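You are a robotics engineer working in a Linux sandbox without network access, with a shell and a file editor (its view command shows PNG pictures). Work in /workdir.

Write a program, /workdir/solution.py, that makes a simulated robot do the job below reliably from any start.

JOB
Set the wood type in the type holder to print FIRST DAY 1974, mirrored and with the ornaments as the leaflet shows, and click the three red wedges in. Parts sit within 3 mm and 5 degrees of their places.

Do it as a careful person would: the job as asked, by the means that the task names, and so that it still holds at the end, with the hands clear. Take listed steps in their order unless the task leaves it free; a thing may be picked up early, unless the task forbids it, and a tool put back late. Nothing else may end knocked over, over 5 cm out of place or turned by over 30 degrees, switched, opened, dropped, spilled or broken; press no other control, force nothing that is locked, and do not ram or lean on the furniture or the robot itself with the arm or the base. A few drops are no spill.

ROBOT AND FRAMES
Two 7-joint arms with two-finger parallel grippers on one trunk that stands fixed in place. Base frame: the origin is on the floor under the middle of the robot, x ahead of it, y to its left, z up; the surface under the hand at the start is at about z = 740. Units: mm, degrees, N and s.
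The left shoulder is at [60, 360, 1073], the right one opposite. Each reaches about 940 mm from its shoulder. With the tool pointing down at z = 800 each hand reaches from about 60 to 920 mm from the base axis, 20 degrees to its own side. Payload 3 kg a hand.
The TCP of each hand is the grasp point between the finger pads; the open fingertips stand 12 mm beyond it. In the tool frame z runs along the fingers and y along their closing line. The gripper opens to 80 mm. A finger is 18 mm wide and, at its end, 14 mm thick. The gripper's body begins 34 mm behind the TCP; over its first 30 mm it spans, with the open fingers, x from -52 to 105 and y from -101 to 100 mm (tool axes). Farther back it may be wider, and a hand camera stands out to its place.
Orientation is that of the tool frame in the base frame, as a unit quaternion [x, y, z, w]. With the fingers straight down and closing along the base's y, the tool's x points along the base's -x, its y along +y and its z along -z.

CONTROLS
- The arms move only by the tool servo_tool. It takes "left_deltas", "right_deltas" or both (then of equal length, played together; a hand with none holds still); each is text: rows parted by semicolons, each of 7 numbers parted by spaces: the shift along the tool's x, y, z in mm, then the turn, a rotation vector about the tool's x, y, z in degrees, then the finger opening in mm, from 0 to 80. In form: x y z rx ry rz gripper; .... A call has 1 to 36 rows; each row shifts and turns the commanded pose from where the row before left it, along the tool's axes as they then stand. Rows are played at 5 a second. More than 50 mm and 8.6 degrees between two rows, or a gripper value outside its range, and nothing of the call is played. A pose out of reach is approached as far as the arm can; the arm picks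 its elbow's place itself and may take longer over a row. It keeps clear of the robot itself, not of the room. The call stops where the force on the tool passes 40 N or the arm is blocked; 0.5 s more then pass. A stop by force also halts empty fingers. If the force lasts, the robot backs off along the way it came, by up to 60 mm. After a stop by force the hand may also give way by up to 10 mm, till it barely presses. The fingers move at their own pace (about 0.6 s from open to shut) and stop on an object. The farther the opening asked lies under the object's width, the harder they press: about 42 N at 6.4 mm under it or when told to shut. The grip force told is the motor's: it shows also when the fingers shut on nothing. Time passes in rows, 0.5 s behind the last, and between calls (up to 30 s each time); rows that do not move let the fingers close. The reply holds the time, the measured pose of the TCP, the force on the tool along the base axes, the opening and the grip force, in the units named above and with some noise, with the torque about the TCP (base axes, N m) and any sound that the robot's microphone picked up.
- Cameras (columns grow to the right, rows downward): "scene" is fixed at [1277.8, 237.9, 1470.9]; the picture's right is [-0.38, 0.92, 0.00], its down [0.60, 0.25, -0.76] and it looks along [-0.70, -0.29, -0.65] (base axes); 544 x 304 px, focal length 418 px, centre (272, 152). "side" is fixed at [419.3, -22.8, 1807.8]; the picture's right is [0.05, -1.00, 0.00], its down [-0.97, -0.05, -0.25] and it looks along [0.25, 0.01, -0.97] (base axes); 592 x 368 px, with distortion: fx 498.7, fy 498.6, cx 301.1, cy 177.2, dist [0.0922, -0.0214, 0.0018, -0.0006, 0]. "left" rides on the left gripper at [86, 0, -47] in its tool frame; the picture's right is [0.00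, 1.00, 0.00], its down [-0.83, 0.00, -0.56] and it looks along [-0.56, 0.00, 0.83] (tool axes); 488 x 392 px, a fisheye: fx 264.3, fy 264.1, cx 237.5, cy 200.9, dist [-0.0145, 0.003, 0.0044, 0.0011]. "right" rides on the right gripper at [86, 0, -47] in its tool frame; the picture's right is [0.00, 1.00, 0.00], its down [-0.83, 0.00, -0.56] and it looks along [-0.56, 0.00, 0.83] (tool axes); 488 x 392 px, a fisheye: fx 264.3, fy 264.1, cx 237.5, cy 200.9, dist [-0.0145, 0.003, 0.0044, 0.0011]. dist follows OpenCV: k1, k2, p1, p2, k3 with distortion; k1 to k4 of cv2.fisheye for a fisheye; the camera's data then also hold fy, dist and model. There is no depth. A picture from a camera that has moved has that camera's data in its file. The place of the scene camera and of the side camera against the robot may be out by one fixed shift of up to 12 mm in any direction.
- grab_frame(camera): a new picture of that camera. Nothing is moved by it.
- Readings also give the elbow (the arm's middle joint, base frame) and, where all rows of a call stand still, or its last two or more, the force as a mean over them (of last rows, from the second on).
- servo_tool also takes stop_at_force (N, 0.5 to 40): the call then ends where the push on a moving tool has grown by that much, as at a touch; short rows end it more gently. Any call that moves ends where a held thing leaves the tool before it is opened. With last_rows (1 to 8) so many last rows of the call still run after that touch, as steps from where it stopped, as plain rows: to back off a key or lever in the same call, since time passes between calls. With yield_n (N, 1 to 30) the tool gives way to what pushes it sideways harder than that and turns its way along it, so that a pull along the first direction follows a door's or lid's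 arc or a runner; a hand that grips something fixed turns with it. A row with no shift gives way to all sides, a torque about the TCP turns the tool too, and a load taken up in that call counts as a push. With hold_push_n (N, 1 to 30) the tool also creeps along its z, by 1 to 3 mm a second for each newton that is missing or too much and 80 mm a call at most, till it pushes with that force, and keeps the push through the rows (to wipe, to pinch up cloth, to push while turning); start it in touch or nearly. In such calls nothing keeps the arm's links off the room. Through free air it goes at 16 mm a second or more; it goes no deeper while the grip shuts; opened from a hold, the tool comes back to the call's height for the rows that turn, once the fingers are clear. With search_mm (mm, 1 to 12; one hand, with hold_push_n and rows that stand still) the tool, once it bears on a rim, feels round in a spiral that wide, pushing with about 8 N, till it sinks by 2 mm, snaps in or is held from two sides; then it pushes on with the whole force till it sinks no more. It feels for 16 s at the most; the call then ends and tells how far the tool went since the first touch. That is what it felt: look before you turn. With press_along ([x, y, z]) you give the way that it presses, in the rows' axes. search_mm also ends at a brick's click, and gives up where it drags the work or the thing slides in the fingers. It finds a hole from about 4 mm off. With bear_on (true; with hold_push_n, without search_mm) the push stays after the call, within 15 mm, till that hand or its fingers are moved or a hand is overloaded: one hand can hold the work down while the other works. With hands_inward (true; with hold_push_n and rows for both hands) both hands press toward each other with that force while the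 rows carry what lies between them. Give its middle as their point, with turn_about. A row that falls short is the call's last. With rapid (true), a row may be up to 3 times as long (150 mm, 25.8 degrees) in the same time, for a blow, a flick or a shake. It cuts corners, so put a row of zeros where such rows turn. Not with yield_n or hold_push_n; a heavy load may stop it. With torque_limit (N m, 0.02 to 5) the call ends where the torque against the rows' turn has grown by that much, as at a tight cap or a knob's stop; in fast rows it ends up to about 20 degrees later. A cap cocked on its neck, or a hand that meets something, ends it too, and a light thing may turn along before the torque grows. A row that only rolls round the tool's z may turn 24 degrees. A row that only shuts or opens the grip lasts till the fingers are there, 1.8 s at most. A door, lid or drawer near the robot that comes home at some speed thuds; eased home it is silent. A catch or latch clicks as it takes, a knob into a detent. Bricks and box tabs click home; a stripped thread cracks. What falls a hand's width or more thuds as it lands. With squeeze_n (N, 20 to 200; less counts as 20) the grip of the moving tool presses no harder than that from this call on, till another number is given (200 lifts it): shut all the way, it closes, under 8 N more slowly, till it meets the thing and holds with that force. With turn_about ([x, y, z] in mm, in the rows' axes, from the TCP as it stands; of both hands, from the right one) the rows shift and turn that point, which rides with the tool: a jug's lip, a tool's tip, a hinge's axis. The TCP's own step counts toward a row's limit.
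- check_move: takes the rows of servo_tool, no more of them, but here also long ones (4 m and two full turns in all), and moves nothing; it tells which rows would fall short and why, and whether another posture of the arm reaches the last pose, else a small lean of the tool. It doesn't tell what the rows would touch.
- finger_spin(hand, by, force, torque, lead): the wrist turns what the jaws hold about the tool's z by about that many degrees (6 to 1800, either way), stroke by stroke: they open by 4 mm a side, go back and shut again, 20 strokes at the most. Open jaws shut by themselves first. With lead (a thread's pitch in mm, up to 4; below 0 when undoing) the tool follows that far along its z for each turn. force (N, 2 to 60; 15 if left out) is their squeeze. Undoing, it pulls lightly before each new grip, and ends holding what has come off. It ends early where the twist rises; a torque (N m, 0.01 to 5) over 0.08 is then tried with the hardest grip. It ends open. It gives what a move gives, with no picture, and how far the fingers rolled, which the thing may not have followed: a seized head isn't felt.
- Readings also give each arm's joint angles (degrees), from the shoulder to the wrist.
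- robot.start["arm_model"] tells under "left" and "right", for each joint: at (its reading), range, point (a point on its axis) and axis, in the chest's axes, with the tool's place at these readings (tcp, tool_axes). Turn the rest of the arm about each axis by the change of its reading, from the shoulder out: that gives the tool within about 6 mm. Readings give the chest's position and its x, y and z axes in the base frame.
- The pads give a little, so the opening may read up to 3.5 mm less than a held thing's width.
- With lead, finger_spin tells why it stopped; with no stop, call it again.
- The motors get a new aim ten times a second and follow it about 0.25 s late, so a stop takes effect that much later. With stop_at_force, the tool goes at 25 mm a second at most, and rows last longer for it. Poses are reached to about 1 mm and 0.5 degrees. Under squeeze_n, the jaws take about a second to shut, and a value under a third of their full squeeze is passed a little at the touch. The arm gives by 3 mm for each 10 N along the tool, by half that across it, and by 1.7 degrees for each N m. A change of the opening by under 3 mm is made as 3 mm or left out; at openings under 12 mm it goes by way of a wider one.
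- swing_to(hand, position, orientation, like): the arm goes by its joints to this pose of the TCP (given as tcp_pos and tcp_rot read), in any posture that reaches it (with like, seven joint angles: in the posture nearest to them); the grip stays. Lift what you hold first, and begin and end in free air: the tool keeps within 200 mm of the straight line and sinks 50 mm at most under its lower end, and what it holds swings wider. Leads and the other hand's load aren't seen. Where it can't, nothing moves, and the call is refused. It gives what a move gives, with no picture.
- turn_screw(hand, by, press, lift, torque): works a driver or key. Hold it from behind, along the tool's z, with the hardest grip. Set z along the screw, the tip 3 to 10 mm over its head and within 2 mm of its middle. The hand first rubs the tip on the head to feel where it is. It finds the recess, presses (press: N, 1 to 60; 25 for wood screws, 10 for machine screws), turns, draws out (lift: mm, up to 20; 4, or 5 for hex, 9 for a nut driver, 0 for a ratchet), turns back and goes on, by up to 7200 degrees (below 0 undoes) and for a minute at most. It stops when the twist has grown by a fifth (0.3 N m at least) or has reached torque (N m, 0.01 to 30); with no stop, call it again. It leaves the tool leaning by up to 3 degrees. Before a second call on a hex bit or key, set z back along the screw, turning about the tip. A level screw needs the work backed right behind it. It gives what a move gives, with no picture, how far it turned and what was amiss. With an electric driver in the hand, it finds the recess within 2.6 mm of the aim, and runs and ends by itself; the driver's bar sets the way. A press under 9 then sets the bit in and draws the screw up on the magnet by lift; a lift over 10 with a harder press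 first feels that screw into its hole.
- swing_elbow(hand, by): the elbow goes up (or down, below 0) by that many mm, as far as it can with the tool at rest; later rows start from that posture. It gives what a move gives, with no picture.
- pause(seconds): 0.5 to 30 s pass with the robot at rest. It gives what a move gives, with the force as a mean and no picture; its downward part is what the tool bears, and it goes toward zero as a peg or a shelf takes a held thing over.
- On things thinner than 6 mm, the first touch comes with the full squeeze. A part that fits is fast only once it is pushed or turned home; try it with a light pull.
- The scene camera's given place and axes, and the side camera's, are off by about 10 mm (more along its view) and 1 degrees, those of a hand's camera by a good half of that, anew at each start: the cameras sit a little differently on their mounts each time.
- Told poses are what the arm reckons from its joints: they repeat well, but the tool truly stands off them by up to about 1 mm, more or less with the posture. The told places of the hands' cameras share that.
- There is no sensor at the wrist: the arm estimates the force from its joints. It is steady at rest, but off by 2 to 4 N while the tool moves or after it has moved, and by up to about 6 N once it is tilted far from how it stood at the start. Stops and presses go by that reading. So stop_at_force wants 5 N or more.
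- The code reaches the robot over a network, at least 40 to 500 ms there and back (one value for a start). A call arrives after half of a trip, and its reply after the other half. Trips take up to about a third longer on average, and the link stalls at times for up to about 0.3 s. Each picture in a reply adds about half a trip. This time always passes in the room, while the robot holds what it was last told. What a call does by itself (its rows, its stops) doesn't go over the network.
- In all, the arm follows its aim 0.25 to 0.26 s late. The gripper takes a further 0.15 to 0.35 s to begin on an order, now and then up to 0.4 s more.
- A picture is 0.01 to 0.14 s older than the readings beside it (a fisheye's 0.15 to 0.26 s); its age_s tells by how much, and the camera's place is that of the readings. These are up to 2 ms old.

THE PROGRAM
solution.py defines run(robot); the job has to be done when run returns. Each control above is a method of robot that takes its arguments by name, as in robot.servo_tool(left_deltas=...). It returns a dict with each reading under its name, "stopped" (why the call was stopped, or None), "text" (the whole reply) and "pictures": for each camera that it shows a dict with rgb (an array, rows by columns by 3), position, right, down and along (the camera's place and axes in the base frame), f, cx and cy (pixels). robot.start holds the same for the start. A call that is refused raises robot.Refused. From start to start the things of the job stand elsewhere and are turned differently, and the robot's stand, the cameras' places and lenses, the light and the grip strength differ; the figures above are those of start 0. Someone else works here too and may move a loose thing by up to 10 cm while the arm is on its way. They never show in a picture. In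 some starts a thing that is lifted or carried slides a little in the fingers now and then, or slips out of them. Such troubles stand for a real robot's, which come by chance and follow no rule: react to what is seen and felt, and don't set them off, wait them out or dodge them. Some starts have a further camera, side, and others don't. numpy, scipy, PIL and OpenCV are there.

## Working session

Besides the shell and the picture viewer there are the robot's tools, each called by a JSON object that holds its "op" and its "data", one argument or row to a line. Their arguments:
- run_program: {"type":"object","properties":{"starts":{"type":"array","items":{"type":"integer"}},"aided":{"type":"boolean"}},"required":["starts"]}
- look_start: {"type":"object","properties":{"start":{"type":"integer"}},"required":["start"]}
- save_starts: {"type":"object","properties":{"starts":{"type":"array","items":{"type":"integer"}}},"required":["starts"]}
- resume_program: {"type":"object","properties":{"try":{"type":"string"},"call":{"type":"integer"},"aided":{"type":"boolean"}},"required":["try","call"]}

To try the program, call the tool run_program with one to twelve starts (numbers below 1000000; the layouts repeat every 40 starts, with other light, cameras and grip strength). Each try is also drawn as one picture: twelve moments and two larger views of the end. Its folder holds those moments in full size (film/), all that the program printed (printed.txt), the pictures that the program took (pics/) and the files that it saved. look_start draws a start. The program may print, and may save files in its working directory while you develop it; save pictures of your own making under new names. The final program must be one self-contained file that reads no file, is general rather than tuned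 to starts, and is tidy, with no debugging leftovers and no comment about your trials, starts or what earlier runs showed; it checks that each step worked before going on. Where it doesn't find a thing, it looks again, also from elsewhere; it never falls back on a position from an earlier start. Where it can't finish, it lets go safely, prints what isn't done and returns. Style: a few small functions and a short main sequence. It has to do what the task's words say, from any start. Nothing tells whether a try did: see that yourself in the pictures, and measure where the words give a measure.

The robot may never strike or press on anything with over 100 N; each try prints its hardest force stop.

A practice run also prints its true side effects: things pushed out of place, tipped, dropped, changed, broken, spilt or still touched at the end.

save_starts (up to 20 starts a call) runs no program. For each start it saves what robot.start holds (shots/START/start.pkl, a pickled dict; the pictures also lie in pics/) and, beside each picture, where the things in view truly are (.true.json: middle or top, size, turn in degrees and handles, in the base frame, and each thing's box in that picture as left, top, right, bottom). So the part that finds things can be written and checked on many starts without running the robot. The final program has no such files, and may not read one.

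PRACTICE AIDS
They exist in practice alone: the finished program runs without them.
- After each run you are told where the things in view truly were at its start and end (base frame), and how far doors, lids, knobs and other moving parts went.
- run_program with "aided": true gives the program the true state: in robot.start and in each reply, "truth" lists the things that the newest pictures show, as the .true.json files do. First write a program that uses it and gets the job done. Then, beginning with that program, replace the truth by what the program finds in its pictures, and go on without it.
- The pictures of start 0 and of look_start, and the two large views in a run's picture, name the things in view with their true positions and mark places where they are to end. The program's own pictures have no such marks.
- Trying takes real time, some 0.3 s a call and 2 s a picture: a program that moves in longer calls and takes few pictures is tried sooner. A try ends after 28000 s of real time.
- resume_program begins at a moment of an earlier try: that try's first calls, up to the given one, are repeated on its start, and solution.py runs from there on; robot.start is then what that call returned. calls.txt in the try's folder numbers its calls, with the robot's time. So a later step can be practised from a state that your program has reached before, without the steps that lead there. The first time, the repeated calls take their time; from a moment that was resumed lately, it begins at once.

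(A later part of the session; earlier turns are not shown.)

```bash
cd /workdir/dev; cat parts/h_job.py
```

```text
# ---------------------------------------------------------------- taking a part up and putting it down


def go_above(scene, hand, tool):
    """Takes the hand to above a pose, if the arm can go on to that pose; tells whether it did."""
    make_way(scene, hand)
    poses = route(scene, hand, hand.tool, above(tool))
    if poses is None or not hand.can_follow(poses + hand.line(above(tool), tool)):
        return False
    travel(scene, hand, above(tool))
    return True


def approach(scene, part, place):
    """Takes a hand to above the part, turned for the best grip that hasn't failed twice; gives hand and grip."""
    for _, hand, grip in ways_to_take(scene, part, place):
        hand.opening, tool = grip.opening(part), grip.tool(part)
        failures = sum(apart(at[:3, 3], tool[:3, 3]) < 15 and angle_between(at, tool) < 15 for at in scene.tried)
        LOG.say("approach", part.kind, hand.name, grip, failures)  # DEBUG
        if failures < 2 and go_above(scene, hand, tool):
            scene.tried.append(tool)
            return hand, grip
    scene.loose.remove(part)
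    scene.lost, scene.tried = part.middle, []
    scene.lost = drag_clear(scene, part)
    raise Setback(f"the {part.kind} can't be gripped where it is")


def look_closely(scene, hand, part):
    """The part as a look from close by shows it, if it still is as it was seen before."""
    view = hand.look()
    scene.loose.remove(part)
    scene.lost, seen = part.middle, fit_part([view], part, scene.known)
    if part.stands and not part.seated and slant(view, part.middle) < 58:
        read = recognise([view], part.middle, scene.known, part.level)
        seen = seen if part.sure and not alike(read, part, 20) and seen.misfit < read.misfit + 0.03 else read
    elif not part.sure:
        examine(scene, part.middle, part.kind)
        raise Setback("the part's face can't be read from there")
    if not alike(seen, part, 20) or apart(seen.middle, part.middle) > 8 or not note(scene, seen, sure=True):
        LOG.part("UNLIKE", seen)  # DEBUG
        raise Setback(f"the {part.kind} isn't as it was seen before")
    note_neighbours(scene, view, seen.middle)
    seen.pose = min(same_looking(seen.kind, seen.pose), key=lambda at: angle_between(part.pose, at))
    return seen


def between_pads(part, width):
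    """A gripped part in the tool's frame, turned flat against the pads if the opening tells that it has."""
    axis = np.abs(part.pose[1, :3]).argmax()
    turn = Rotation.align_vectors([(0, np.sign(part.pose[1, axis]), 0)], [part.pose[:3, axis]])[0]
    flat = width < (*KINDS[part.kind][:2], FACE)[axis] + 0.5
    return Part(part.kind, nudged(part.pose, np.r_[0, 0, 0, turn.as_rotvec(degrees=True) * flat]))


def take(scene, hand, part, grip):
    """Grips the part and lifts it."""
    tool, hold = grip.tool(part), grip.hold(part)
    if margins(hand, tool, hand.opening, scene.obstacles(without=part))[1] < 0.5:
        raise Setback("there is no room for this grip")
    scene.loose.remove(part)
    hand.settle(tool @ pose((0, 0, -grip.depth - 9)), 0.8, 1.0)
    hand.shift(tool[:3, 2] * (tool[:3, 2] @ (tool - hand.tool)[:3, 3]), step=5, stop_at_force=8)
    short = tool[:3, 2] @ (tool - hand.tool)[:3, 3]
    if short > grip.depth / 2:
        raise Setback("the fingers have met something")
    hand.set_fingers(0)
    if not min(KINDS[part.kind][:2]) - 4 < hand.width < opening_for(part.kind, hold) - 4:
        raise Setback("the fingers haven't got the part")
    hand.held, hand.misses = between_pads(Part(part.kind, inverse(hold @ pose((0, 0, -short)))), hand.width), 0
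    if stopped := hand.move(above(hand.tool), step=15, rest=0):
        raise Setback(stopped)


def fetch(scene, part, place):
    """Takes a part up for a place; gives the hand that holds it."""
    hand, grip = approach(scene, part, place)
    take(scene, hand, look_closely(scene, hand, part), grip)
    scene.tried = []
    return hand


def measure_hold(scene, hand, view):
    """Finds how the part sits in the fingers now; it may have slid."""
    freedoms = np.kron(np.diag([1, 4]), view.tool[:3, :3].T)
    flat = np.abs(hand.held.pose[1, :3]).max() > 0.995
    seen = fit_part([view], carried(hand), scene.known, freedoms[:2])
    slid = fit_part([view], seen, scene.known, freedoms[[0, 1, 2, 4]] if flat else freedoms, stages=3)
    for fit in (seen, slid):  # DEBUG
        change = inverse(view.tool) @ fit.pose @ inverse(hand.held.pose) @ pose(hand.held.middle)  # DEBUG
        LOG.say("hold", fit.kind, "change", change[:3, 3] - hand.held.middle, turn_of(change), "misfit", fit.misfit)  # DEBUG
    seen = slid if slid.misfit < 0.8 * seen.misfit - 0.015 else seen
    if seen.misfit < 0.35:
        hand.held = Part(seen.kind, inverse(view.tool) @ seen.pose)


def lower_onto_table(hand, tool):
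    """Lowers the held part from above this pose till it touches the table, and lets go; gives it as it was then."""
    tool = shifted(tool, (0, 0, TABLE - Part(hand.held.kind, tool @ hand.held.pose).level))
    if not hand.move(shifted(tool, (0, 0, 5)), step=10, rest=0, stop_at_force=8):
        hand.lower(tool[2, 3] - 2, 1, 5)
    part, hand.held = carried(hand), None
    hand.set_fingers(hand.width + 10)
    hand.move(above(hand.tool), step=20)
    return part


def put_down(scene, hand, place):
    """Puts the held part on the table, standing if it can be, to take it up again in a better way."""
    for _ in range(3):
        hold = inverse(hand.held.pose)
        spot = next((at for at in stopovers(scene, hand, place) if go_above(scene, hand, at @ hold)), None)
        if spot is None:
            raise Setback("there is no room to put the part down")
        measure_hold(scene, hand, view := hand.look())
        if not note_neighbours(scene, view, spot[:3, 3]) and angle_between(inverse(hold), hand.held.pose) < 6:
            break
    LOG.say("put down", spot[:3, 3], "tilt", tilt_of(spot), "tool tilt", 180 - tilt_of(spot @ hold))  # DEBUG
    part = lower_onto_table(hand, spot @ hold)
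    scene.lost = part.middle
    if tilt_of(part.pose) < 30:
        scene.loose.append(Part(part.kind, upright(*part.pose[:2, 3], TABLE, yaw_of(part.pose)), sure=True))
    else:
        examine(scene, part.middle, part.kind)


# ---------------------------------------------------------------- setting a part into the holder


def seating(scene, hand, place):
    """The tool's pose with the held part seated in its place, or None if it can't be set as it is held."""
    hold = inverse(hand.held.pose)
    if abs(hold[1, 1]) < 0.995 or hold[2, 2] > -0.95:
        return None
    cost, tool = best_seat(scene, hand, place, hold)
    drop = drop_at(scene, place, tool, hand.width)
    LOG.say("aim", cost, "drop", drop)  # DEBUG
    return tool if cost < np.inf and drop < 9.8 else None


def aim_at(scene, hand, place):
    """Measures holder and hold; gives the tool's pose with the part seated, or None if it can't be set so."""
    tool = seating(scene, hand, place)
    for _ in range(4):
        if tool is None:
            break
        measure_hold(scene, hand, measure_holder(scene, hand, tool))
        meant, tool = tool, seating(scene, hand, place)
        if tool is not None and np.linalg.norm((tool - meant)[:3, 3]) < 15 and angle_between(tool, meant) < 45:
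            return tool
    return None


def lag(scene, place):
    """How far short of its own place the last part in this place's row stands."""
    row = [at.pose[0, 3] - part.pose[0, 3] for part, at in zip(scene.set, places()) if at in row_of(place)]
    return max(row[-1], 0) if row else 0.0


def lower_in(hand, tool, drop, allowance):
    """Lowers the held part to so far above its seat; if it meets the rim, feels round for the way in."""
    depth, ready = tool[2, 3] + drop, shifted(tool, (0, 0, FACE + 4))
    hand.settle(ready)
    if hand.off(ready) > 2.5:
        raise Setback("the arm falls short of the pocket")
    for _ in range(3):
        hand.lower(depth, 2, 5)
        height = hand.tool[2, 3]
        if height < depth + allowance:
            return
        if abs(height - tool[2, 3] - (RIM - FLOOR)) < 2:
            LOG.say("RIM", height - tool[2, 3])  # DEBUG
            hand.play([hand.tool], hold_push_n=6, search_mm=3)
            if hand.tool[2, 3] > height - 2:
                break
    raise Setback("the part doesn't go into its pocket")


def slide_to(scene, hand, tool, force):
    """Slides along the pocket, at the height of this pose, till level with it or till the row is closed."""
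    along = scene.holder[:3, 0]
    for _ in range(3):
        if (way := along @ (tool - hand.tool)[:3, 3]) > 0.6:
            hand.move(at_height(shifted(hand.tool, way * along), tool[2, 3]), 1.2, stop_at_force=force)
    LOG.say("slid to", along @ (hand.tool - tool)[:3, 3], "z", hand.tool[2, 3] - tool[2, 3])  # DEBUG


def insert(scene, hand, place, tool):
    """Sets the held part into its pocket, close up to its neighbour, and lets go."""
    def short_by(gap):
        return shifted(tool, -gap * scene.holder[:3, 0])

    drop = drop_at(scene, place, tool, hand.width)
    if hand.off(tool) > 130:
        travel(scene, hand, above(tool))
    if place in row_of(place)[:-1]:
        lower_in(hand, short_by(lag(scene, place) + 4.5), drop, 1.2)
        slide_to(scene, hand, shifted(short_by(1.1), (0, 0, drop)), 7)
    else:
        lower_in(hand, short_by(0.3 * (place.kind == "wedge")), drop, 2.5)
    scene.lost, hand.held = carried(hand).middle, None
    hand.set_fingers(hand.width + 3.6)
    hand.rise()


def shortfall(scene, part, place):
    """How far short of this place a part stands, the right way round, in the place's pocket; None if it doesn't."""
    room = place.pose[0, 3] - row_of(place)[-1].pose[0, 3] + 4.5
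    for at in same_looking(part.kind, part.pose):
        miss = inverse(scene.holder @ place.pose) @ at
        along, across, up = miss[:3, 3]
        if -room < along < 3.5 and abs(across) < 2 and abs(up) < 5 and angle_between(np.eye(4), miss) < 12:
            return -along
    return None


def check_seat(scene, hand, place, tool):
    """Looks where the part has come to stand."""
    seen = next_in_row(scene, [measure_holder(scene, hand, tool, [place])])
    miss = inverse(scene.holder @ place.pose) @ seen.pose  # DEBUG
    LOG.say("seat", place.kind, miss[:3, 3], "yaw", yaw_of(miss), "misfit", seen.misfit)  # DEBUG
    if seen.misfit < 0.8 * GOOD_FIT and shortfall(scene, seen, place) is not None:
        scene.loose.append(seen)
    else:
        examine(scene, apply(scene.holder @ place.pose, (-6, 0, 10)), place.kind)


def point_at(scene, spot, added=(), turns=(0, 180), pitches=(0, 8, -8, 16, -16)):
    """Takes shut fingertips to just above a spot in the holder's frame; gives the hand and its pose at the spot."""
    def tool(turn, pitch):
        return pointing(apply(scene.holder, spot), yaw_of(scene.holder) + turn, pitch) @ pose((0, 0, -TIP))

    costs = {(hand, turn, pitch): abs(pitch) / 3 + strain(hand, tool(turn, pitch), 0, scene.fixtures)
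             for hand, turn, pitch in product(scene.hands, turns, pitches)}
    for hand, *way in sorted((way for way in costs if costs[way] < np.inf), key=costs.get):
        hand.opening = 0.0
        if go_above(scene, hand, tool(*way)):
            measure_holder(scene, hand, tool(*way), added)
            travel(scene, hand, above(tool(*way)))
            hand.settle(at_height(tool(*way), RIM + 32), 0.6, 0.6)
            return hand, tool(*way)
    raise Setback("the holder is out of reach")


def push_home(scene, place, short, added=()):
    """Pushes a row together from behind a part that stands so far short of this place; gives the hand."""
    hand, tool = point_at(scene, apply(place.pose, (-KINDS[place.kind][0] / 2 - 12 - short, 0, 15)), added)
    if hand.lower(tool[2, 3], 2, 7):
        slide_to(scene, hand, shifted(tool, (short + 4) * scene.holder[:3, 0]), 5)
        hand.shift(-5 * scene.holder[:3, 0])
    hand.rise()
    return hand


def drag_clear(scene, part):
    """Drags a part that lies in a pocket to where fingers fit before and behind it; gives where it is then."""
    x, y, _ = apply(inverse(scene.holder), part.middle)
    middle, row, length, _ = min(POCKETS[:3], key=lambda pocket: abs(pocket[1] - y))
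    front = min([middle + length / 2] + [other.corners[:, 0].min() for other in scene.set if other.pose[1, 3] == row])
    back, top = middle - length / 2, part.corners[:, 2].max() - RIM
    way = max(min((front + back) / 2, front - 32), back + 12) - x
    if part.stands or abs(part.level - FLOOR) > 3 or not back < x < front or abs(way) < 3:
        return part.middle
    LOG.say("DRAG", x, way, top)  # DEBUG
    hand, tool = point_at(scene, (np.clip(x, back + 16, front - 17), row, top), turns=(90, 270), pitches=(0, 5, -5))
    hand.lower(tool[2, 3] - 2, 1, 5)
    if hand.tool[2, 3] < tool[2, 3] + 1.2:
        hand.shift(way * scene.holder[:3, 0], 1.5, hold_push_n=5)
    hand.rise()
    return part.middle + way * scene.holder[:3, 0]


def accept(scene, part, place, short):
    """Counts a part as set if the next one can close the gap before it, or else pushes it on; tells which."""
    scene.loose.remove(part)
    standing = Part(place.kind, place.pose @ pose((-short, 0, 0)))
    if place not in row_of(place)[:-1] or short < (3.5 if place is row_of(place)[-2] else 7):
        scene.set.append(standing)
        return True
    scene.lost = part.middle
    hand = push_home(scene, place, short, [standing])
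    check_seat(scene, hand, place, hand.tool)
    return False


def set_part(scene, place):
    """Takes a part of the right kind a step nearer to the place; tells whether one stands there."""
    hand = next((hand for hand in scene.hands if hand.held), None)
    if hand is None:
        part = find(scene, place.kind)
        if (short := shortfall(scene, part, place)) is not None:
            return accept(scene, part, place, short)
        if place.kind == "wedge" and not scene.over_holder(part.middle):
            push_home(scene, row_of(place)[-2], 6)
        hand = fetch(scene, part, place)
    hand.misses += 1
    tool = aim_at(scene, hand, place) if hand.misses <= 2 else None
    if tool is None:
        put_down(scene, hand, place)
    else:
        insert(scene, hand, place, tool)
        check_seat(scene, hand, place, tool)
    return False


def click_in(scene, place):
    """Pushes a wedge down with the shut fingertips; tells whether it has clicked."""
    for force in (25, 32, 38):
        hand, tool = point_at(scene, apply(place.pose, (-5, 0, WEDGE_HEIGHT)))
        clicks = hand.clicks
        hand.lower(tool[2, 3] - force / 2, 1, force)
        hand.rise()
        if hand.clicks > clicks:
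            return True
    return False


def shows_face(view, part):
    """Whether the view shows the part's face within 3 mm of where it is meant to be."""
    if part.kind == "wedge":
        top = apply(part.pose, grid((-3, 3), (-6, 6), WEDGE_HEIGHT))
        return bool(np.all(view.sample(view.red, top) > view.sample(view.wood, top)))
    face = cv2.resize(glyph(part.kind)[0].T, None, fx=0.25, fy=0.25, interpolation=cv2.INTER_AREA)
    xs, ys = (np.arange(-5.5 - size / 2, 6 + size / 2) / 2 for size in face.shape)
    seen = view.sample(view.wood, apply(part.pose, grid(xs, ys, FACE - 1)))
    return best_match(seen, cv2.GaussianBlur(np.float32(255 - face), (0, 0), 1.2))[0] > 0.5


def check_forme(scene):
    """Looks over the filled holder; tells whether every part is to be seen in its place."""
    views = views_round(scene, scene.holder[:3, 3], 130, 2)
    if not any(locate_holder(scene, view) for view in views):
        return False
    parts = [Part(place.kind, scene.holder @ place.pose) for place in places()]
    LOG.say("final", [part.kind for part in parts if not any(shows_face(view, part) for view in views)])  # DEBUG
    return all(any(shows_face(view, part) for view in views) for part in parts)


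# ---------------------------------------------------------------- the job


def recover(scene):
    """Notes what has slipped out of the fingers, and brings a hand that is down back up."""
    for hand in scene.hands:
        if hand.held and not hand.grips():
            scene.lost, hand.held = carried(hand).middle, None
        if hand.tool[2, 3] < TRAVEL - 4:
            if not hand.held and hand.opening == 0 and hand.width > 5:
                hand.set_fingers(hand.width + 5)
            hand.move(above(hand.tool), step=15)


def persist(scene, tries, aim, step, *arguments):
    """Repeats a step, which tells whether its aim is reached, and gives up after so many tries."""
    for _ in range(tries):
        try:
            recover(scene)
            if step(scene, *arguments):
                return
        except Setback as setback:
            LOG.say("SETBACK", setback)  # DEBUG
            print(f"While {aim}: {setback}.")
    raise GiveUp(f"{aim} has failed")


def clear_away(scene):
    """Puts down what a hand still holds, and takes both hands out of the way."""
    for hand in scene.hands:
        for spot in free_spots(scene, scene.obstacles()) if hand.held else []:
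            if go_above(scene, hand, tool := shifted(hand.tool, spot + (0, 0, TABLE + 15) - carried(hand).middle)):
                lower_onto_table(hand, tool)
                break
    park(scene, scene.hands)
    return True


def run(robot):
    scene = Scene(robot)
    LOG.start(scene)  # DEBUG
    try:
        persist(scene, 3, "finding the things", look_round)
        for place in places():
            persist(scene, 20, f"setting the {place.kind}", set_part, place)
            if place.kind == "wedge":
                persist(scene, 3, "clicking a wedge in", click_in, place)
        persist(scene, 2, "checking the type", check_forme)
        print("The type is set and the three wedges have clicked in.")
    except GiveUp as trouble:
        print(f"Not done: {trouble}. Still to be set:", [place.kind for place in places()[len(scene.set):]])
    with suppress(GiveUp):
        persist(scene, 3, "clearing away", clear_away)
```

```bash
cd /workdir/dev; cat parts/f_scene.py
```

```text
# ---------------------------------------------------------------- what is where


def box_points(at, low, high, spacing):
    """Points that fill a box."""
    axes = [np.linspace(a, b, int((b - a) / spacing) + 2) if b > a else a for a, b in zip(low, high)]
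    return apply(at, grid(*axes).reshape(-1, 3))


@lru_cache(None)
def holder_points():
    """Points on the holder's top, on its pockets' rims and on their floors."""
    points = box_points(np.eye(4), (-88, -56, 0), (88, 56, 0), 7)
    for pocket in POCKETS:
        points[(np.abs(points[:, :2] - pocket[:2]) < np.array(pocket[2:]) / 2).all(axis=1), 2] = FLOOR - RIM
    return np.vstack([points, rim_points()[0] * (1, 1, 0)])


def leaflet_points(leaflet, with_kit):
    """Points on a leaflet and the sides of its stand, and on the room that a kit takes up before it."""
    half, foot = SHEET[0] / 2, upright(*leaflet[:2, 3], TABLE, yaw_of(leaflet))
    points = [box_points(leaflet, (0, -half, -6), (0, half, SHEET[1]), 8)]
    for side in (-140, 140):
        behind = box_points(foot, (0, side, 0), (170, side, 250), 15)
        points.append(behind[apply(inverse(leaflet), behind)[:, 0] > 0])
    if with_kit:
        points.append(box_points(foot, (-238, -220, 50), (0, 0, 50), 12))
        points.append(box_points(foot, (-150, -196, 78), (-120, 0, 78), 12))
    return np.vstack(points)


class Scene:
    """All that is known about the table: leaflets, holder, loose parts, and the parts set into the holder."""

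    def __init__(self, robot):
        self.hands = [Hand(robot, "left"), Hand(robot, "right")]
        self.leaflets, self.fixtures = [], np.zeros((0, 3))
        self.holder, self.area = None, None
        self.loose, self.set, self.lost, self.tried = [], [], None, []

    @property
    def seated(self):
        return [Part(part.kind, self.holder @ part.pose, seated=True) for part in self.set]

    @property
    def known(self):
        return self.loose + self.seated

    def over_holder(self, spot, margin=0.0):
        return bool(np.all(np.abs(apply(inverse(self.holder), spot)[:2]) < np.array(OUTLINE[2:]) / 2 + margin))

    def in_area(self, spot, margin):
        return cv2.pointPolygonTest(self.area, (float(spot[0]), float(spot[1])), True) > -margin

    def in_kit(self, spot):
        """Whether a spot lies among the things of the neighbouring kit."""
        return any(spot[0] > leaflet[0, 3] - 280 and spot[1] > leaflet[1, 3] - 190 for leaflet in self.leaflets[1:])

    def obstacles(self, without=None):
        points = [self.fixtures, apply(self.holder, holder_points())]
        for part in self.known:
            if part is not without:
                width, depth = KINDS[part.kind][:2]
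                points.append(box_points(part.pose, (-width / 2, -depth / 2, 0), (width / 2, depth / 2, FACE), 8))
        return np.vstack(points)


def route(scene, hand, start, end):
    """Poses that lead above the parts and round the leaflets from start to end, or None."""
    start_up, end_up = (at_height(at, max(at[2, 3], TRAVEL)) for at in (start, end))
    room = min(6.0, *(clearance(at, hand.opening, scene.fixtures) - 1 for at in (start, start_up, end_up, end)))
    leeway = min(0.0, *(hand.leeway(at) - 2 for at in (start, start_up, end_up, end)))
    exits = [(0, 0, 0), (-60, 0, 0), (-130, 0, 0), (-110, 70, 0), (-110, -70, 0), (-220, 0, 40)]
    for out, into in sorted(product(exits, exits), key=lambda pair: np.abs(pair).sum()):
        corners = [start, start_up, shifted(start_up, out), shifted(end_up, into), end_up, end]
        legs = [(a, b) for a, b in zip(corners, corners[1:]) if not np.allclose(a, b)]
        if all(at[0, 3] > 330 and hand.leeway(at) >= leeway and clearance(at, hand.opening, scene.fixtures) >= room
               for a, b in legs for at in hand.line(a, b, 15)):
            return [at for a, b in legs for at in hand.line(a, b, 30 if hand.held else 45)] or [end]
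    return None


def park(scene, hands):
    for hand in hands:
        if hand.off(hand.park) > 30:
            hand.play(route(scene, hand, hand.tool, hand.park) or hand.line(hand.tool, hand.park))


def make_way(scene, hand):
    """Parks the other hand, and gives this one a posture in which it has its full reach."""
    park(scene, [other for other in scene.hands if other is not hand])
    if hand.twisted and not hand.held:
        park(scene, [hand])
        hand.untwist()
    hand.raise_elbow()


def travel(scene, hand, target):
    """Takes the hand to the target, with the other one out of the way; draws back to try again if it falls short."""
    for _ in range(2):
        make_way(scene, hand)
        poses = route(scene, hand, hand.tool, target)
        if poses is None:
            raise Setback("there is no free way")
        if stopped := hand.play(poses, rest=2):
            raise Setback(stopped)
        if hand.off(target) < 6:
            return
        LOG.say("SHORT", hand.reading[f"{hand.name}_joint angles"])  # DEBUG
        hand.shift(150 * unit((hand.shoulder - hand.tool[:3, 3]) * (1, 1, 0)), step=30)
    raise Setback("the arm falls short")


def locate_leaflets(scene, views):
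    """Finds the job's leaflet, and that of the neighbouring kit if one stands to its left."""
    own = find_leaflet(views, LEAFLETS[0])
    if own is not None:
        x, y = own[:2, 3]
        other = find_leaflet(views, LEAFLETS[1], (x - 50, x + 60), (y + 200, y + 1200))
        scene.leaflets = [own] if other is None else [own, other]
        scene.fixtures = np.vstack([leaflet_points(leaflet, leaflet is other) for leaflet in scene.leaflets])


def possible(scene, hand, tool):
    return hand.leeway(tool) > 0 and clearance(tool, 80, scene.fixtures) > 20


def look_from(scene, hand, targets):
    """Views from those of the targets that the hand can get to."""
    views = []
    for target in targets:
        while hand.leeway(target) < 20 and apart(target[:3, 3], hand.shoulder) > 650:
            target = shifted(target, 10 * unit((hand.shoulder - target[:3, 3]) * (1, 1, 0)))
        if possible(scene, hand, target):
            with suppress(Setback):
                travel(scene, hand, target)
            views.append(hand.look())
    return views


def survey(scene, offset=0):
    """Views of the whole table from both hands."""
    views = []
    for hand, lanes in zip(scene.hands, ((450, 290, 130), (-310, -140, 30))):
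        places = [(x + offset, y - offset, 910) for n, y in enumerate(lanes) for x in (470, 615, 760)[::(-1) ** n]]
        hand.opening = 80.0
        views += look_from(scene, hand, [pointing(place) for place in places])
    return views


def sight_holder(scene, view, filling=(), trust=0.5):
    """The holder's pose in this view, where it was or where it has been moved to, and the share of it that fits."""
    def fit(guess, **options):
        parts = [Part(part.kind, guess @ part.pose) for part in filling]
        return fit_holder(view, guess, parts + [carried(view.camera)] if view.camera.held else parts, trust, **options)

    fits = [fit(scene.holder, reaches=(5, 4, 3, 2, 2))]
    if fits[0][1] < 0.78:
        roughs = search_holder([view], scene.leaflets, scene.holder[:2, 3], (240, 240), filling)
        fits += [fit(guess) for guess in [scene.holder, *roughs]]
    return max(fits, key=lambda found: found[1])


def locate_holder(scene, view, added=()):
    """Measures the holder in this view, with these parts added to the set ones; tells whether it was seen."""
    holder, share = sight_holder(scene, view, [*scene.set, *added])
    LOG.holder(scene, holder, share)  # DEBUG
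    if share >= 0.7:
        scene.holder = holder
    return share >= 0.7


def measure_holder(scene, hand, tool, added=()):
    """Measures the holder from just past a pose in which the tool is to work there; gives that view."""
    close = [at_height(tool @ pose((-ahead, 0, 0)), TRAVEL + up) for ahead, up in ((46, 0), (23, 30), (0, 70))]
    close = [at for at in close if hand.leeway(at) > 0 and clearance(at, hand.opening, scene.fixtures) > 4]
    wide = [shifted(holder_lookout(scene, hand, turn, 0), (0, 0, 60)) for turn in (0, 60, -60, 30)]
    for target in close[:1] + [at for at in wide if possible(scene, hand, at)]:
        travel(scene, hand, target)
        if locate_holder(scene, view := hand.look(), added):
            return view
    raise Setback("the holder can't be seen")


def carried(hand):
    return Part(hand.held.kind, hand.tool @ hand.held.pose)


def withdrawn(scene, hand, target):
    """The target, drawn back toward the shoulder as far as reach and room ask."""
    for _ in range(40):
        if hand.leeway(target) < 20 or not possible(scene, hand, target):
            target = shifted(target, 10 * unit((hand.shoulder - target[:3, 3]) * (1, 1, 0)))
    return target


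def holder_lookout(scene, hand, turn, aside):
    """A pose from which the hand sees the whole holder, turned and set aside as asked."""
    heading = np.degrees(np.arctan2(*(scene.holder[:3, 3] - hand.shoulder)[1::-1])) + turn
    return withdrawn(scene, hand, pointing(apply(upright(*scene.holder[:3, 3], heading), (-25, aside, 125)), heading))


def calibrate(scene, hand):
    """Finds how the camera really sits on the hand, from views of the holder from several sides."""
    views, holders = [], []
    for turn, aside in [(-85, 0), (-40, 55), (0, -55), (40, 55), (85, 0), (60, -40), (0, 40), (-60, -40)] * 2:
        for view in look_from(scene, hand, [holder_lookout(scene, hand, turn, aside)]):
            holder, share = sight_holder(scene, view, trust=0.01)
            shown = view.sample(view.clear, apply(holder, rim_points()[0])[None]).mean()
            LOG.say("calibration view", share, shown)  # DEBUG
            if share > 0.85 and shown > 0.75:
                views, holders = views + [view], holders + [holder]
                scene.holder = upright(*holder[:2, 3], RIM, yaw_of(holder))
        while len(views) >= 5:
            mount, holder, misses = solve_mount(hand, views, holders)
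            LOG.say("mount", hand.name, (inverse(hand.mount) @ mount)[:3, 3], turn_of(inverse(hand.mount) @ mount), misses)  # DEBUG
            if misses.max() < 2.5:
                hand.mount, scene.holder = mount, holder
                return
            views, holders = views[1:], holders[1:]
    raise Setback("the holder can't be measured")


def note(scene, part, sure=False):
    """Adds a part to the loose ones if it fits well and isn't among them yet; tells whether it did."""
    LOG.part("note", part)  # DEBUG
    part.sure = sure
    new = part.misfit < GOOD_FIT and not scene.in_kit(part.middle) and all(
        np.linalg.norm(part.middle - other.middle) > 9 for other in scene.known)
    scene.loose += [part] * new
    return new


def note_new_parts(scene, views):
    """Adds the parts that stand on the table in these views and that aren't known yet."""
    def unknown(spot):
        near = any(apart(spot, part.middle) < radius_of(part.kind) for part in scene.loose)
        return not (near or scene.over_holder(spot, 10) or scene.in_kit(spot))

    spots = coloured_spots(views, scene.leaflets)
    for spot in spots:
        sources = best_views(views, spot, scene.leaflets)
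        if unknown(spot) and sources:
            others = [Part("R", upright(*at[:2], TABLE, 0)) for at in spots if apart(at, spot) > 30 and unknown(at)]
            note(scene, recognise(sources, spot, others + scene.known))


def views_round(scene, spot, height, number):
    """Views of a spot from several sides, with the hand that gets nearest to it."""
    hand, views = min(scene.hands, key=lambda hand: apart(hand.shoulder, spot)), []
    hand.opening, bearing = 80.0, np.degrees(np.arctan2(*(spot - hand.shoulder)[1::-1]))
    for turn in (0, -100 * hand.side, 80 * hand.side, 180, -50 * hand.side, 40 * hand.side):
        heading = bearing + turn
        target = pointing(apply(upright(*spot[:2], TABLE, heading), (86 - height / 1.6, 0, height)), heading)
        near = withdrawn(scene, hand, target)
        if len(views) < number and (apart(near[:3, 3], target[:3, 3]) < 110 or not views):
            views += look_from(scene, hand, [near])
    return views


def next_in_row(scene, views):
    """The part that is to be set next, as it fits these views best if it stands in its place or just short of it."""
    place = places()[len(scene.set)]
    starts = [scene.holder @ place.pose @ pose((-short, 0, 0)) for short in (0, 2.5, 5, 7.5)]
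    return best_part(fit_part(views, Part(place.kind, at, seated=True), scene.known) for at in starts)


def gone(scene, views, part):
    """Whether the views that show a known part's place all show it empty."""
    sightings = [Sighting(view, part, [other for other in scene.known if other is not part]) for view in views]
    verdicts = [sighting.blank for sighting in sightings if sighting.seen > 0.5]
    return len(verdicts) > 1 and all(verdicts)


def examine(scene, spot, kind):
    """Looks at a spot from close by, and notes the part that stands there, or else a fallen one of this kind."""
    scene.loose = [part for part in scene.loose if apart(part.middle, spot) > 12]
    views = best_views(views_round(scene, spot, 90, 3), spot, scene.leaflets, 3)
    [LOG.part("GONE", p) for p in scene.loose if apart(p.middle, spot) < 70 and gone(scene, views, p)]  # DEBUG
    scene.loose = [part for part in scene.loose if apart(part.middle, spot) > 70 or not gone(scene, views, part)]
    levels = [FLOOR, RIM, FLOOR + FACE] * scene.over_holder(spot, 8) + [TABLE] * (not scene.over_holder(spot, -8))
    if views:
        fits = [recognise(views, spot, scene.known, level, kind) for level in levels]
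        fits.append(recognise(views, spot, scene.known) if TABLE in levels else next_in_row(scene, views))
        best = best_part(fits)
        LOG.part("examined", best)  # DEBUG
        note(scene, leaning(views, best, scene.known), sure=True)


def strays(scene, views):
    """The spots where these views show a part that isn't known."""
    known = scene.known + [carried(hand) for hand in scene.hands if hand.held]
    return [spot for level in (TABLE, RIM) for spot in coloured_spots(views, scene.leaflets, known, level)
            if scene.over_holder(spot) == (level == RIM) and scene.in_area(spot, 150) and not scene.in_kit(spot)]


def note_neighbours(scene, view, near):
    """Adds the parts that have come to stand near a spot since it was last seen; tells whether there are any."""
    spots = [spot for spot in strays(scene, [view]) if apart(spot, near) < 70 and not scene.over_holder(spot, 10)]
    return any([note(scene, recognise([view], spot, scene.known)) for spot in spots])


def suspects(scene, kind):
    """Spots where a missing part may be, the likeliest first; looks over the table again as they run out."""
    if scene.lost is not None:
        near, scene.lost = scene.lost, None
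        views = views_round(scene, near, 170, 2)
        if apart(near, scene.holder[:3, 3]) < 200:
            any(locate_holder(scene, view) for view in views)
        for sources in ([views], [[view] for view in views], [views]):
            spots = [spot for some in sources for spot in strays(scene, some) if apart(spot, near) < 220]
            yield from sorted(spots, key=lambda spot: apart(spot, near))[:2]
        yield near
    for offset in (None, 40, -40, 0):
        if offset is not None:
            scene.loose = []
            note_new_parts(scene, views := survey(scene, offset))
            yield from strays(scene, views)[:6]
        doubtful = [part for part in scene.loose if not part.sure]
        doubtful.sort(key=lambda part: part.rivals.get(kind, 0.35) - 2 * part.misfit)
        yield from [part.middle for part in doubtful[:2 if offset is None else 5]]


def find(scene, kind):
    """The loose part of this kind to use next; first searches till there are as many as the open places ask for."""
    def found():
        return [part for part in scene.loose if part.kind == kind]

    spots, needed = suspects(scene, kind), sum(place.kind == kind for place in places()[len(scene.set):])
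    while len(found()) < needed:
        spot = next(spots, None)
        if spot is None:
            raise GiveUp(f"a {kind} can't be found")
        if len(found()) < needed and not any(part.sure and apart(part.middle, spot) < 15 for part in scene.loose):
            examine(scene, spot, kind)
    scene.lost = None
    return min(found(), key=lambda part: (not scene.over_holder(part.middle), not part.sure, part.misfit))


def look_round(scene):
    """Finds the leaflets, the holder and the parts, and calibrates the cameras on the way."""
    overview = []
    for hand, y in zip(scene.hands, (380, -100)):
        overview += look_from(scene, hand, [pointing((450, y, 1000), pitch=25)])
    locate_leaflets(scene, overview)
    for offset in (0, 40, -40):
        views = survey(scene, offset)
        if roughs := search_holder(views, scene.leaflets):
            scene.holder = roughs[0]
            break
    else:
        raise Setback("the holder can't be found")
    for hand in scene.hands[::-1]:
        calibrate(scene, hand)
    locate_leaflets(scene, overview + views[2::3])
    note_new_parts(scene, views)
    scene.area = cv2.convexHull(np.float32([part.middle[:2] for part in scene.loose] + [scene.holder[:2, 3]]))
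    return True
```

```bash
cd /workdir/dev; cat parts/g_plan.py
```

```text
# ---------------------------------------------------------------- planning


@lru_cache(None)
def places():
    """Kind and pose in the holder's frame of all the type, in the leaflet's order, and of the three wedges."""
    result = []
    for (x, y, length, _), line in zip(POCKETS, LINES):
        kinds = line if line == ["waves"] else line + ["wedge"]
        widths = np.array([KINDS[kind][0] for kind in kinds])
        widths += (length - widths.sum()) / len(kinds)
        middles = x + length / 2 - np.cumsum(widths) + widths / 2
        result += [Part(kind, pose((middle, y, FLOOR - RIM))) for kind, middle in zip(kinds, middles)]
    return sorted(result, key=lambda place: place.kind == "wedge")


def row_of(place):
    """The places that lie in one pocket with this one."""
    beside = [other for other in places() if other.pose[1, 3] == place.pose[1, 3] and other.kind != "waves"]
    return [place] if place.kind == "waves" else beside


def reach_along(part, direction):
    """How far a part's body reaches from its middle in this direction."""
    return float(np.abs(direction @ part.pose[:3, :3]) @ (*KINDS[part.kind][:2], BODY)) / 2


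@dataclass(frozen=True)
class Grip:
    """A way to hold a part: how the tool is turned, and where the fingertips are against the middle of its top."""
    heading: float
    pitch: float = 0.0
    roll: float = 0.0
    depth: float = 4.2
    ahead: float = 0.0
    aside: float = 0.0

    def tool(self, part):
        level = part.pose[:3, np.abs(part.pose[2, :3]).argmin() if not part.stands else 0]
        heading = np.degrees(np.arctan2(level[1], level[0])) + self.heading
        top = reach_along(part, np.array([0, 0, 1]))
        tips = apply(upright(*part.middle, heading), (self.ahead, self.aside, top - self.depth))
        return pointing(tips, heading, self.pitch, self.roll) @ pose((0, 0, -TIP))

    def hold(self, part):
        """The tool's pose in the part's frame once the fingers have shut."""
        return inverse(part.pose) @ self.tool(part) @ pose((0, -self.aside, 0))

    def opening(self, part):
        return min(opening_for(part.kind, self.hold(part)) + 2 * abs(self.aside), 80.0)

    def bite(self, part):
        """The area that the pads cover of the part's sides, on the side where it is less."""
        hold, size = self.hold(part), np.array([*KINDS[part.kind][:2], BODY])
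        axis, steps = np.abs(hold[:3, 1]).argmax(), np.arange(-0.45, 0.5, 0.1)
        sides = np.roll(grid((-0.5, 0.5), steps, steps), axis, axis=-1) * size + (0, 0, BODY / 2)
        x, _, z = np.moveaxis(apply(inverse(hold), sides), -1, 0)
        covered = np.clip(np.minimum(9 - np.abs(x), TIP - z) / 2 + 0.5, 0, 1)
        return covered.mean(axis=(1, 2)).min() * size.prod() / size[axis]

    def cost(self, part):
        return self.awkwardness + (80 / self.bite(part) if self.bite(part) > 24 else np.inf)

    @property
    def awkwardness(self):
        askew = abs(wrapped(self.heading, 90)) / 5 + abs(self.roll) / 3 * (1 + abs(self.aside) / 8)
        return askew + abs(self.pitch) / 8 + abs(self.aside) / 5 + abs(self.ahead) / 5


SQUARE_GRIPS = [Grip(heading, pitch, 0, depth, ahead) for heading, (pitch, ahead), depth in product(
    (0, 90, 180, 270), [(0, 0), (10, 0), (-10, 0), (-20, 0), (23, -3), (18, -3), (-45, 2), (-39, 2)], (7.5, 5, 2.5))]


def opening_for(kind, hold):
    """The opening that frees a part that is held like this."""
    return min(2 * reach_along(Part(kind, np.eye(4)), hold[:3, 1]) + 9, 80.0)


def margins(hand, tool, opening, obstacles):
    """The arm's leeway at a pose, and the hand's clearance there and on the way down to it."""
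    high = above(tool)
    leeway = min(hand.leeway(tool), hand.leeway(high))
    if leeway < -60:
        return leeway, 0.0
    return leeway, min(clearance(at, opening, obstacles) for at in (tool, (tool + high) / 2, high))


def strain(hand, tool, opening, obstacles):
    """A cost that grows as a pose gets tight; infinite where it can't be had."""
    leeway, room = margins(hand, tool, opening, obstacles)
    return np.inf if room < 1.5 or leeway < 0 else 10 / room + 20 / (leeway + 6)


def round_about(obstacles, spot):
    return obstacles[np.linalg.norm(obstacles - spot, axis=1) < 300]


def in_first_row(place):
    return place in places()[:len(LINES[0])]


def drop_at(scene, place, seat, opening):
    """How far above its seat the tool has to let go for the fingers to stay clear of the type before and beside it."""
    tips = apply(inverse(scene.holder @ place.pose) @ seat, grid((-9, 9), 0, (TIP - 6, TIP)))
    overhang = tips[..., 0].max() > KINDS[place.kind][0] / 2 - 0.5
    level = FACE if not in_first_row(place) else BODY if overhang else RIM - FLOOR
    return max(scene.holder[2, 3] + FLOOR - RIM + level + 1 - lowest(seat, opening), 1.8)


def best_seat(scene, hand, place, hold):
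    """The cost of setting a part, held like this, into its place, and the tool's pose with the part seated.

    Letters and stars lean back, so that they rock toward their neighbour as they land, not into the open pocket.
    """
    def cost(tool):
        drop, turn = drop_at(scene, place, tool, opening), hand.heading(tool) - hand.heading(hand.tool)
        return strain(hand, shifted(tool, (0, 0, drop)), opening, scene.fixtures) + drop + abs(turn) / 600

    opening, narrow = opening_for(place.kind, hold), KINDS[place.kind][0] < 20 and place.kind != "wedge"
    seats = same_looking(place.kind, place.pose @ pose(turn=(0, -4.5 * narrow, 0)))
    tools = [scene.holder @ seat @ hold for seat in seats]
    return min(((cost(tool), tool) for tool in tools), key=lambda option: option[0])


def settings(scene, place):
    """Cost, hand and grip of each way to set a part into this place; in the first row it is held off its middle."""
    off = (9.5 - KINDS[place.kind][0] / 2) * in_first_row(place)
    grips = [Grip(heading, pitch, 0, 3.6 if pitch else 4.2, ahead)
             for heading, pitch, ahead in product((0, 180), (0, 8, -8), {off, -off})]
    options = [(best_seat(scene, hand, place, grip.hold(place))[0] + 3 * grip.awkwardness, hand, grip)
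               for hand, grip in product(scene.hands, grips)]
    return [option for option in options if option[0] < np.inf]


def takings(options, part, obstacles):
    """Those of the options with which the part can be taken up, with that cost added, the easiest first."""
    costs = [(cost + strain(hand, grip.tool(part), grip.opening(part), obstacles), hand, grip)
             for cost, hand, grip in options if cost < np.inf]
    return sorted((option for option in costs if option[0] < np.inf), key=lambda option: option[0])


def landing(kind, hold):
    """The most upright rest that the hand can give a part held like this: cost, pose on touching, pose at rest."""
    opening = opening_for(kind, hold)
    for rest, lean in product(rests(kind), (0, 4, -4, 8, -8, 11, -11, 14, -14, 17, -17, 20, -20, 23, -23)):
        at = on_level(kind, pose(turn=lean * (rest @ hold)[:3, 1]) @ rest, TABLE)
        if lowest(at @ hold, opening) > TABLE + 2 and (at @ hold)[2, 2] < -0.5:
            return (tilt_of(rest) + 2 * abs(lean)) / 3, at, on_level(kind, rest, TABLE)
    return np.inf, None, None


def fetchings(scene, part):
    """Cost, hand and grip of each square way to take a part up and put it down; the more upright, the cheaper."""
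    costs = {grip: landing(part.kind, grip.hold(part))[0] + grip.cost(part)
             for grip in SQUARE_GRIPS if grip.bite(part) > 45 or not part.stands}
    return [(costs[grip], hand, grip) for hand, grip in product(scene.hands, costs)]


def odd_grip(hand, part, obstacles, heading):
    """The least awkward grip round this heading with which the hand gets at a part in a tight place."""
    def cost(values):
        grip = Grip(*values)
        leeway, room = margins(hand, grip.tool(part), grip.opening(part), obstacles)
        wants = max(12 - leeway, 0) + 3 * max(6 - room, 0) + max(90 - grip.bite(part), 0) / 3
        return grip.awkwardness + wants + 20 * max(2 - leeway, 2.5 - room, 5 - grip.bite(part) / 9, 0)

    aside = max(35 - reach_along(part, unit(part.pose[:3, 0] + part.pose[:3, 1])), 1)
    bounds = [(heading - 45, heading + 45), (-58, 32), (-25, 25), (4.5, 12), (-5, 5), (-aside, aside)]
    return Grip(*differential_evolution(cost, bounds, maxiter=45, popsize=8, seed=heading, polish=False).x.tolist())


def ways_to_take(scene, part, place):
    """Hands and grips for a part, the best first: those that can set it, then those that can only fetch it."""
    near = round_about(scene.obstacles(without=part), part.middle)
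    if part.stands:
        yield from takings(settings(scene, place), part, near)
    yield from takings(fetchings(scene, part), part, near)[:12]
    hands = [hand for hand in scene.hands if apart(hand.shoulder, part.middle) < 990]
    for headings in ((0, 90, 180, 270), (45, 135, 225, 315)):
        grips = [(hand, odd_grip(hand, part, near, heading)) for hand, heading in product(hands, headings)]
        yield from takings([(grip.cost(part), hand, grip) for hand, grip in grips], part, near)


def free_spots(scene, obstacles):
    """Places among the parts with plenty of room, the handiest for both hands first."""
    spots = grid(np.arange(400, 800, 20), np.arange(-300, 400, 20), 0).reshape(-1, 3)
    spots = [spot for spot in spots if scene.in_area(spot, 40)]
    room = KDTree(obstacles[:, :2]).query(np.array(spots)[:, :2])[0]
    costs = [apart(spot, (560, scene.holder[1, 3] / 2)) - 6 * min(free, 70) for spot, free in zip(spots, room)]
    return [spots[n] for n in np.argsort(costs) if room[n] > 35]


def stopovers(scene, hand, place):
    """Poses on the table for the held part, from which it can be taken on toward its place."""
    hold, obstacles = inverse(hand.held.pose), scene.obstacles()
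    _, touching, rest = landing(place.kind, hold)
    if rest is None:
        return
    options = settings(scene, place) if tilt_of(rest) < 45 else fetchings(scene, Part(place.kind, rest))
    options = [option for option in options if option[0] < min(cost for cost, *_ in options) + 12]
    for spot in free_spots(scene, obstacles)[:180:3]:
        near, costs = round_about(obstacles, (*spot[:2], TABLE)), {}
        for yaw in range(0, 360, 20):
            cost = strain(hand, upright(*spot, yaw) @ touching @ hold, opening_for(place.kind, hold), near)
            if cost < np.inf and (onward := takings(options, Part(place.kind, upright(*spot, yaw) @ rest), near)):
                costs[yaw] = cost + onward[0][0]
        yield from [upright(*spot, yaw) @ touching for yaw in sorted(costs, key=costs.get)[:2]]
```

```bash
cd /workdir/dev; cut -c1-150 parts/a_things.py | grep -v '^    "[A-Za-z0-9+/=]\{60,\}' | head -230
```

```text
"""Set FIRST DAY 1974 in wood type, mirrored, in the type holder and click the three wedges in.

Lengths are in mm, angles in degrees, poses are 4 x 4 matrices in the base frame. A part's own frame has its
origin in the middle of its foot, x along the row and z up to its face.

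The hand cameras survey the table and calibrate themselves on the holder; each part is recognised by drawing it
into the pictures. Every part is looked at before it is gripped, in the fingers, and again once it is set.
"""
from contextlib import suppress
from dataclasses import dataclass, field
from functools import cached_property, lru_cache
from itertools import product

import cv2
import numpy as np
from scipy.ndimage import gaussian_filter1d
from scipy.optimize import differential_evolution, least_squares, minimize
from scipy.spatial import KDTree
from scipy.spatial.transform import Rotation
import sys; sys.path.insert(0, '/workdir/dev'); from dbg import LOG  # DEBUG

# ---------------------------------------------------------------- what the things look like

TABLE = 740.0
RIM, FLOOR = TABLE + 22, TABLE + 10
BODY, FACE = 20.4, 23.0
STROKE, ROUNDING = 2.8, 0.3

# Width along the row, depth across it and the strokes of the face, mirrored as they are cut.
KINDS = {
    "F": (13.0, 20.6, "3 -7.4 3 7.2 -3.6 7.2; 3 .2 -2.4 .2"),
    "I": (10.0, 20.6, "0 -7.4 0 7.4"),
    "R": (14.9, 20.6, "3.8 -7.3 3.8 7.1 -.9 7.1 -2.9 6 -4 3.4 -3.2 .6 -.6 -.4 3.8 -.4; -.3 -1 -4.2 -7.3"),
    "S": (14.4, 20.6, "-3.5 4.9 -1.2 6.9 2.2 6.5 3.8 3.7 2.8 1 -2.8 -1 -3.8 -3.7 -2.2 -6.5 1.2 -6.9 3.5 -4.9"),
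    "T": (15.6, 20.6, "-5.2 7.3 5.2 7.3; 0 7.3 0 -7.3"),
    "D": (16.0, 20.6, "4.4 -7.3 4.4 7.3 0 7.1 -2.6 5.8 -4.5 2.2 -4.5 -2.2 -2.6 -5.8 0 -7.1 4.4 -7.3"),
    "A": (17.2, 20.6, "-5.5 -7.5 0 7.4 5.5 -7.5; -3.5 -2.9 3.5 -2.9"),
    "Y": (16.4, 20.6, "-4.9 7.3 0 -.2 4.9 7.3; 0 -.2 0 -7.3"),
    "1": (11.6, 20.6, "-1.7 -7.3 -1.7 7.5 2.2 4.5"),
    "9": (14.0, 20.6, "-4.1 3.1 -2.8 6 0 7.3 2.8 6 4 3.1 2.8 .2 0 -1.4 -2.8 .2 -4.1 3.1 -3.6 -2 -1.6 -5.8 1.9 -7.2"),
    "7": (14.2, 20.6, "4.1 7.2 -4.3 7.2 1.4 -7.2"),
    "4": (16.0, 20.6, "-2.2 -7.2 -2.2 7.4 5 -3 -4.7 -3"),
    "star": (16.2, 20.6, "0 6.7 1.5 2.6 5.9 3.4 3 0 5.9 -3.4 1.5 -2.6 "
                         "0 -6.7 -1.5 -2.6 -5.9 -3.4 -3 0 -5.9 3.4 -1.5 2.6"),
    "horn": (33.0, 20.6, "-12.4 1 -8 -3.1 -4 -5.6 0 -6.9 4 -5.4 8 -2.5 13.2 3.6; -13.3 .6 -10.9 4.8 -10.3 0;"
                         "0 -6.9 -4.3 -4.8 -4 -.5 0 1.5 4 -.5 4.3 -4.8 0 -6.9"),
    "waves": (33.0, 50.5, ""),
    "wedge": (14.0, 20.6, ""),
    "E": (13.5, 20.6, "-3.5 -7.3 3.3 -7.3 3.3 7.3 -3.5 7.3; 3.3 0 -2.3 0"),
    "L": (12.6, 20.6, "3 7.3 3 -7.3 -3.5 -7.3"),
    "2": (14.7, 20.6, "4 4.4 1.4 7 -1.5 6.9 -3.7 4.5 -3.2 1.7 4.2 -7.2 -4.2 -7.2"),
}
SAME_BOTH_WAYS = {"I", "S", "star", "waves", "wedge"}
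WEDGE_HEIGHT, WEDGE_FOOT, WEDGE_TAPER = 20.7, (8.0, 18.8), 8.3

# The holder seen from above: its outline and its pockets as middle x, middle y, length, width.
OUTLINE = (0.0, 0.0, 175.6, 111.3)
POCKETS = [(22.7, 33.4, 83.75, 21.75), (22.7, 0.0, 97.9, 21.75), (22.7, -33.4, 103.9, 21.75), (-61.4, 0.0, 34.2, 51.3)]
EDGE = -1.1  # where its edges show, against its top
# What the leaflet puts into each pocket, from its right end on; a wedge closes each of the three rows.
LINES = [["F", "I", "R", "S", "T"], ["D", "A", "Y", "horn"], ["star", "1", "9", "7", "4", "star"], ["waves"]]

# Leaflets are A3 sheets that lean back. Their dark and their grey pictures, as corners leftward and upward of the
# middle of the foot: first the job's leaflet, then that of the neighbouring kit.
SHEET, LEAN = (420.0, 297.0), 30.0
LEAFLETS = [
    ("186 222 105 210 114 160 194 172; 80 118 -43 100 -30 24 94 44; -58 108 -196 108 -196 20 -58 20",
     "98 207 3 194 13 141 100 141; -14 221 -96 208 -88 159 -6 172; -114 221 -196 208 -188 158 -106 170;"
     "188 91 106 78 115 28 196 41"),
    ("199 191 176 208 107 180 128 162; 93 66 66 87 -42 49 -11 24; -57 93 -194 93 -194 36 -57 36",
     "96 191 74 208 6 180 25 162; -5 191 -27 208 -95 180 -76 162; -105 191 -127 208 -195 180 -176 162;"
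     "199 48 176 64 107 36 128 19"),
]


def numbers(text):
    """Point lists from text: x y x y ..., parted by semicolons."""
    return [np.array(part.split(), float).reshape(-1, 2) for part in text.split(";") if part.strip()]


def grid(*ranges):
    """All combinations of the given x, y and z values, as an array of points."""
    return np.stack(np.meshgrid(*ranges, indexing="ij"), axis=-1).squeeze().astype(float)


def rectangle(x, y, length, width, z=0.0):
    return np.array([[x + i * length / 2, y + j * width / 2, z] for i, j in ((-1, -1), (1, -1), (1, 1), (-1, 1))])


def radius_of(kind):
    return np.linalg.norm([*KINDS[kind][:2], FACE + 3]) / 2


@lru_cache(None)
def solid(kind):
    """Corners of a part's body and its faces as lists of corner numbers, anticlockwise from outside."""
    size = np.subtract(KINDS[kind][:2], ROUNDING)
    levels = [(size, 0), (size, BODY)]
    if kind == "wedge":
        levels = [(WEDGE_FOOT, 0), (size, WEDGE_TAPER), (size, WEDGE_HEIGHT)]
    corners = np.vstack([rectangle(0, 0, *extent, z) for extent, z in levels])
    last = len(corners) - 4
    sides = [[k + i, k + (i + 1) % 4, k + 4 + (i + 1) % 4, k + 4 + i] for k in range(0, last, 4) for i in range(4)]
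    return corners, np.array([[last, last + 1, last + 2, last + 3], [3, 2, 1, 0]] + sides)


@lru_cache(None)
def glyph(kind):
    """The raised face as a bitmap of 8 px a mm, and the matrix that takes its pixels to the part's x, y."""
    width, depth, text = KINDS[kind]
    strokes, thickness = numbers(text), STROKE
    if kind == "waves":
        x = np.linspace(-13.5, 13.5, 25)
        strokes, thickness = [np.c_[x, y - 2.1 * np.sin(x * np.pi / 14)] for y in (-20, -10, 0, 10, 20)], 1.8
    bitmap = np.zeros((int(depth * 8), int(width * 8)), np.uint8)
    middle = (np.array(bitmap.shape[::-1]) - 1) / 2
    lines = [np.int32((stroke * 8 + middle) * 16) for stroke in strokes]
    if kind == "star":
        cv2.fillPoly(bitmap, lines, 255, shift=4)
    else:
        cv2.polylines(bitmap, lines, False, 255, round(thickness * 8), shift=4)
    return bitmap, np.array([[1 / 8, 0, -middle[0] / 8], [0, 1 / 8, -middle[1] / 8], [0, 0, 1]])


# ---------------------------------------------------------------- poses


def pose(position=(0, 0, 0), turn=(0, 0, 0)):
    """A pose from a position and a rotation vector."""
    matrix = np.eye(4)
    matrix[:3, :3] = cv2.Rodrigues(np.radians(np.array(turn, float)))[0]
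    matrix[:3, 3] = position
    return matrix


def upright(x, y, z, yaw):
    return pose((x, y, z), (0, 0, yaw))


def shifted(matrix, shift):
    return pose(shift) @ matrix


def inverse(matrix):
    return np.linalg.inv(matrix)


def apply(matrix, points):
    return np.asarray(points, float) @ matrix[:3, :3].T + matrix[:3, 3]


def turn_of(matrix):
    return Rotation.from_matrix(matrix[:3, :3]).as_rotvec(degrees=True)


def angle_between(a, b):
    return float(np.linalg.norm(turn_of(inverse(a) @ b)))


def yaw_of(matrix):
    return np.degrees(np.arctan2(matrix[1, 0], matrix[0, 0]))


def tilt_of(matrix):
    return np.degrees(np.arccos(np.clip(matrix[2, 2], -1, 1)))


def wrapped(angle, period=360):
    return (angle + period / 2) % period - period / 2


def unit(vector):
    return vector / np.linalg.norm(vector, axis=-1, keepdims=True)


def apart(a, b):
    """Distance between two points, seen from above."""
    return float(np.hypot(a[0] - b[0], a[1] - b[1]))


@dataclass(eq=False)
class Part:
    kind: str
    pose: np.ndarray
    misfit: float = 0.0
    seated: bool = False
    sure: bool = False
    rivals: dict = field(default_factory=dict)

    @property
    def middle(self):
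        return apply(self.pose, (0, 0, BODY / 2))

    @property
    def corners(self):
        size, height = KINDS[self.kind][:2], WEDGE_HEIGHT if self.kind == "wedge" else FACE
        return apply(self.pose, np.vstack([rectangle(0, 0, *size), rectangle(0, 0, *size, height)]))

    @property
    def level(self):
        return self.corners[:, 2].min()

    @property
    def stands(self):
        return tilt_of(self.pose) < 12


def on_level(kind, at, z):
    """A part's pose, raised or lowered till the part touches this level."""
    return shifted(at, (0, 0, z - Part(kind, at).level))


@lru_cache(None)
def rests(kind):
    """The poses in which a part can rest at the origin: standing, on each of its sides, and on its face."""
    turns = [(0, 0, 0), (0, 90, 0), (0, -90, 0), (90, 0, 0), (-90, 0, 0), (180, 0, 0)]
    return [on_level(kind, pose(turn=turn) @ pose((0, 0, -BODY / 2)), 0) for turn in turns]
```

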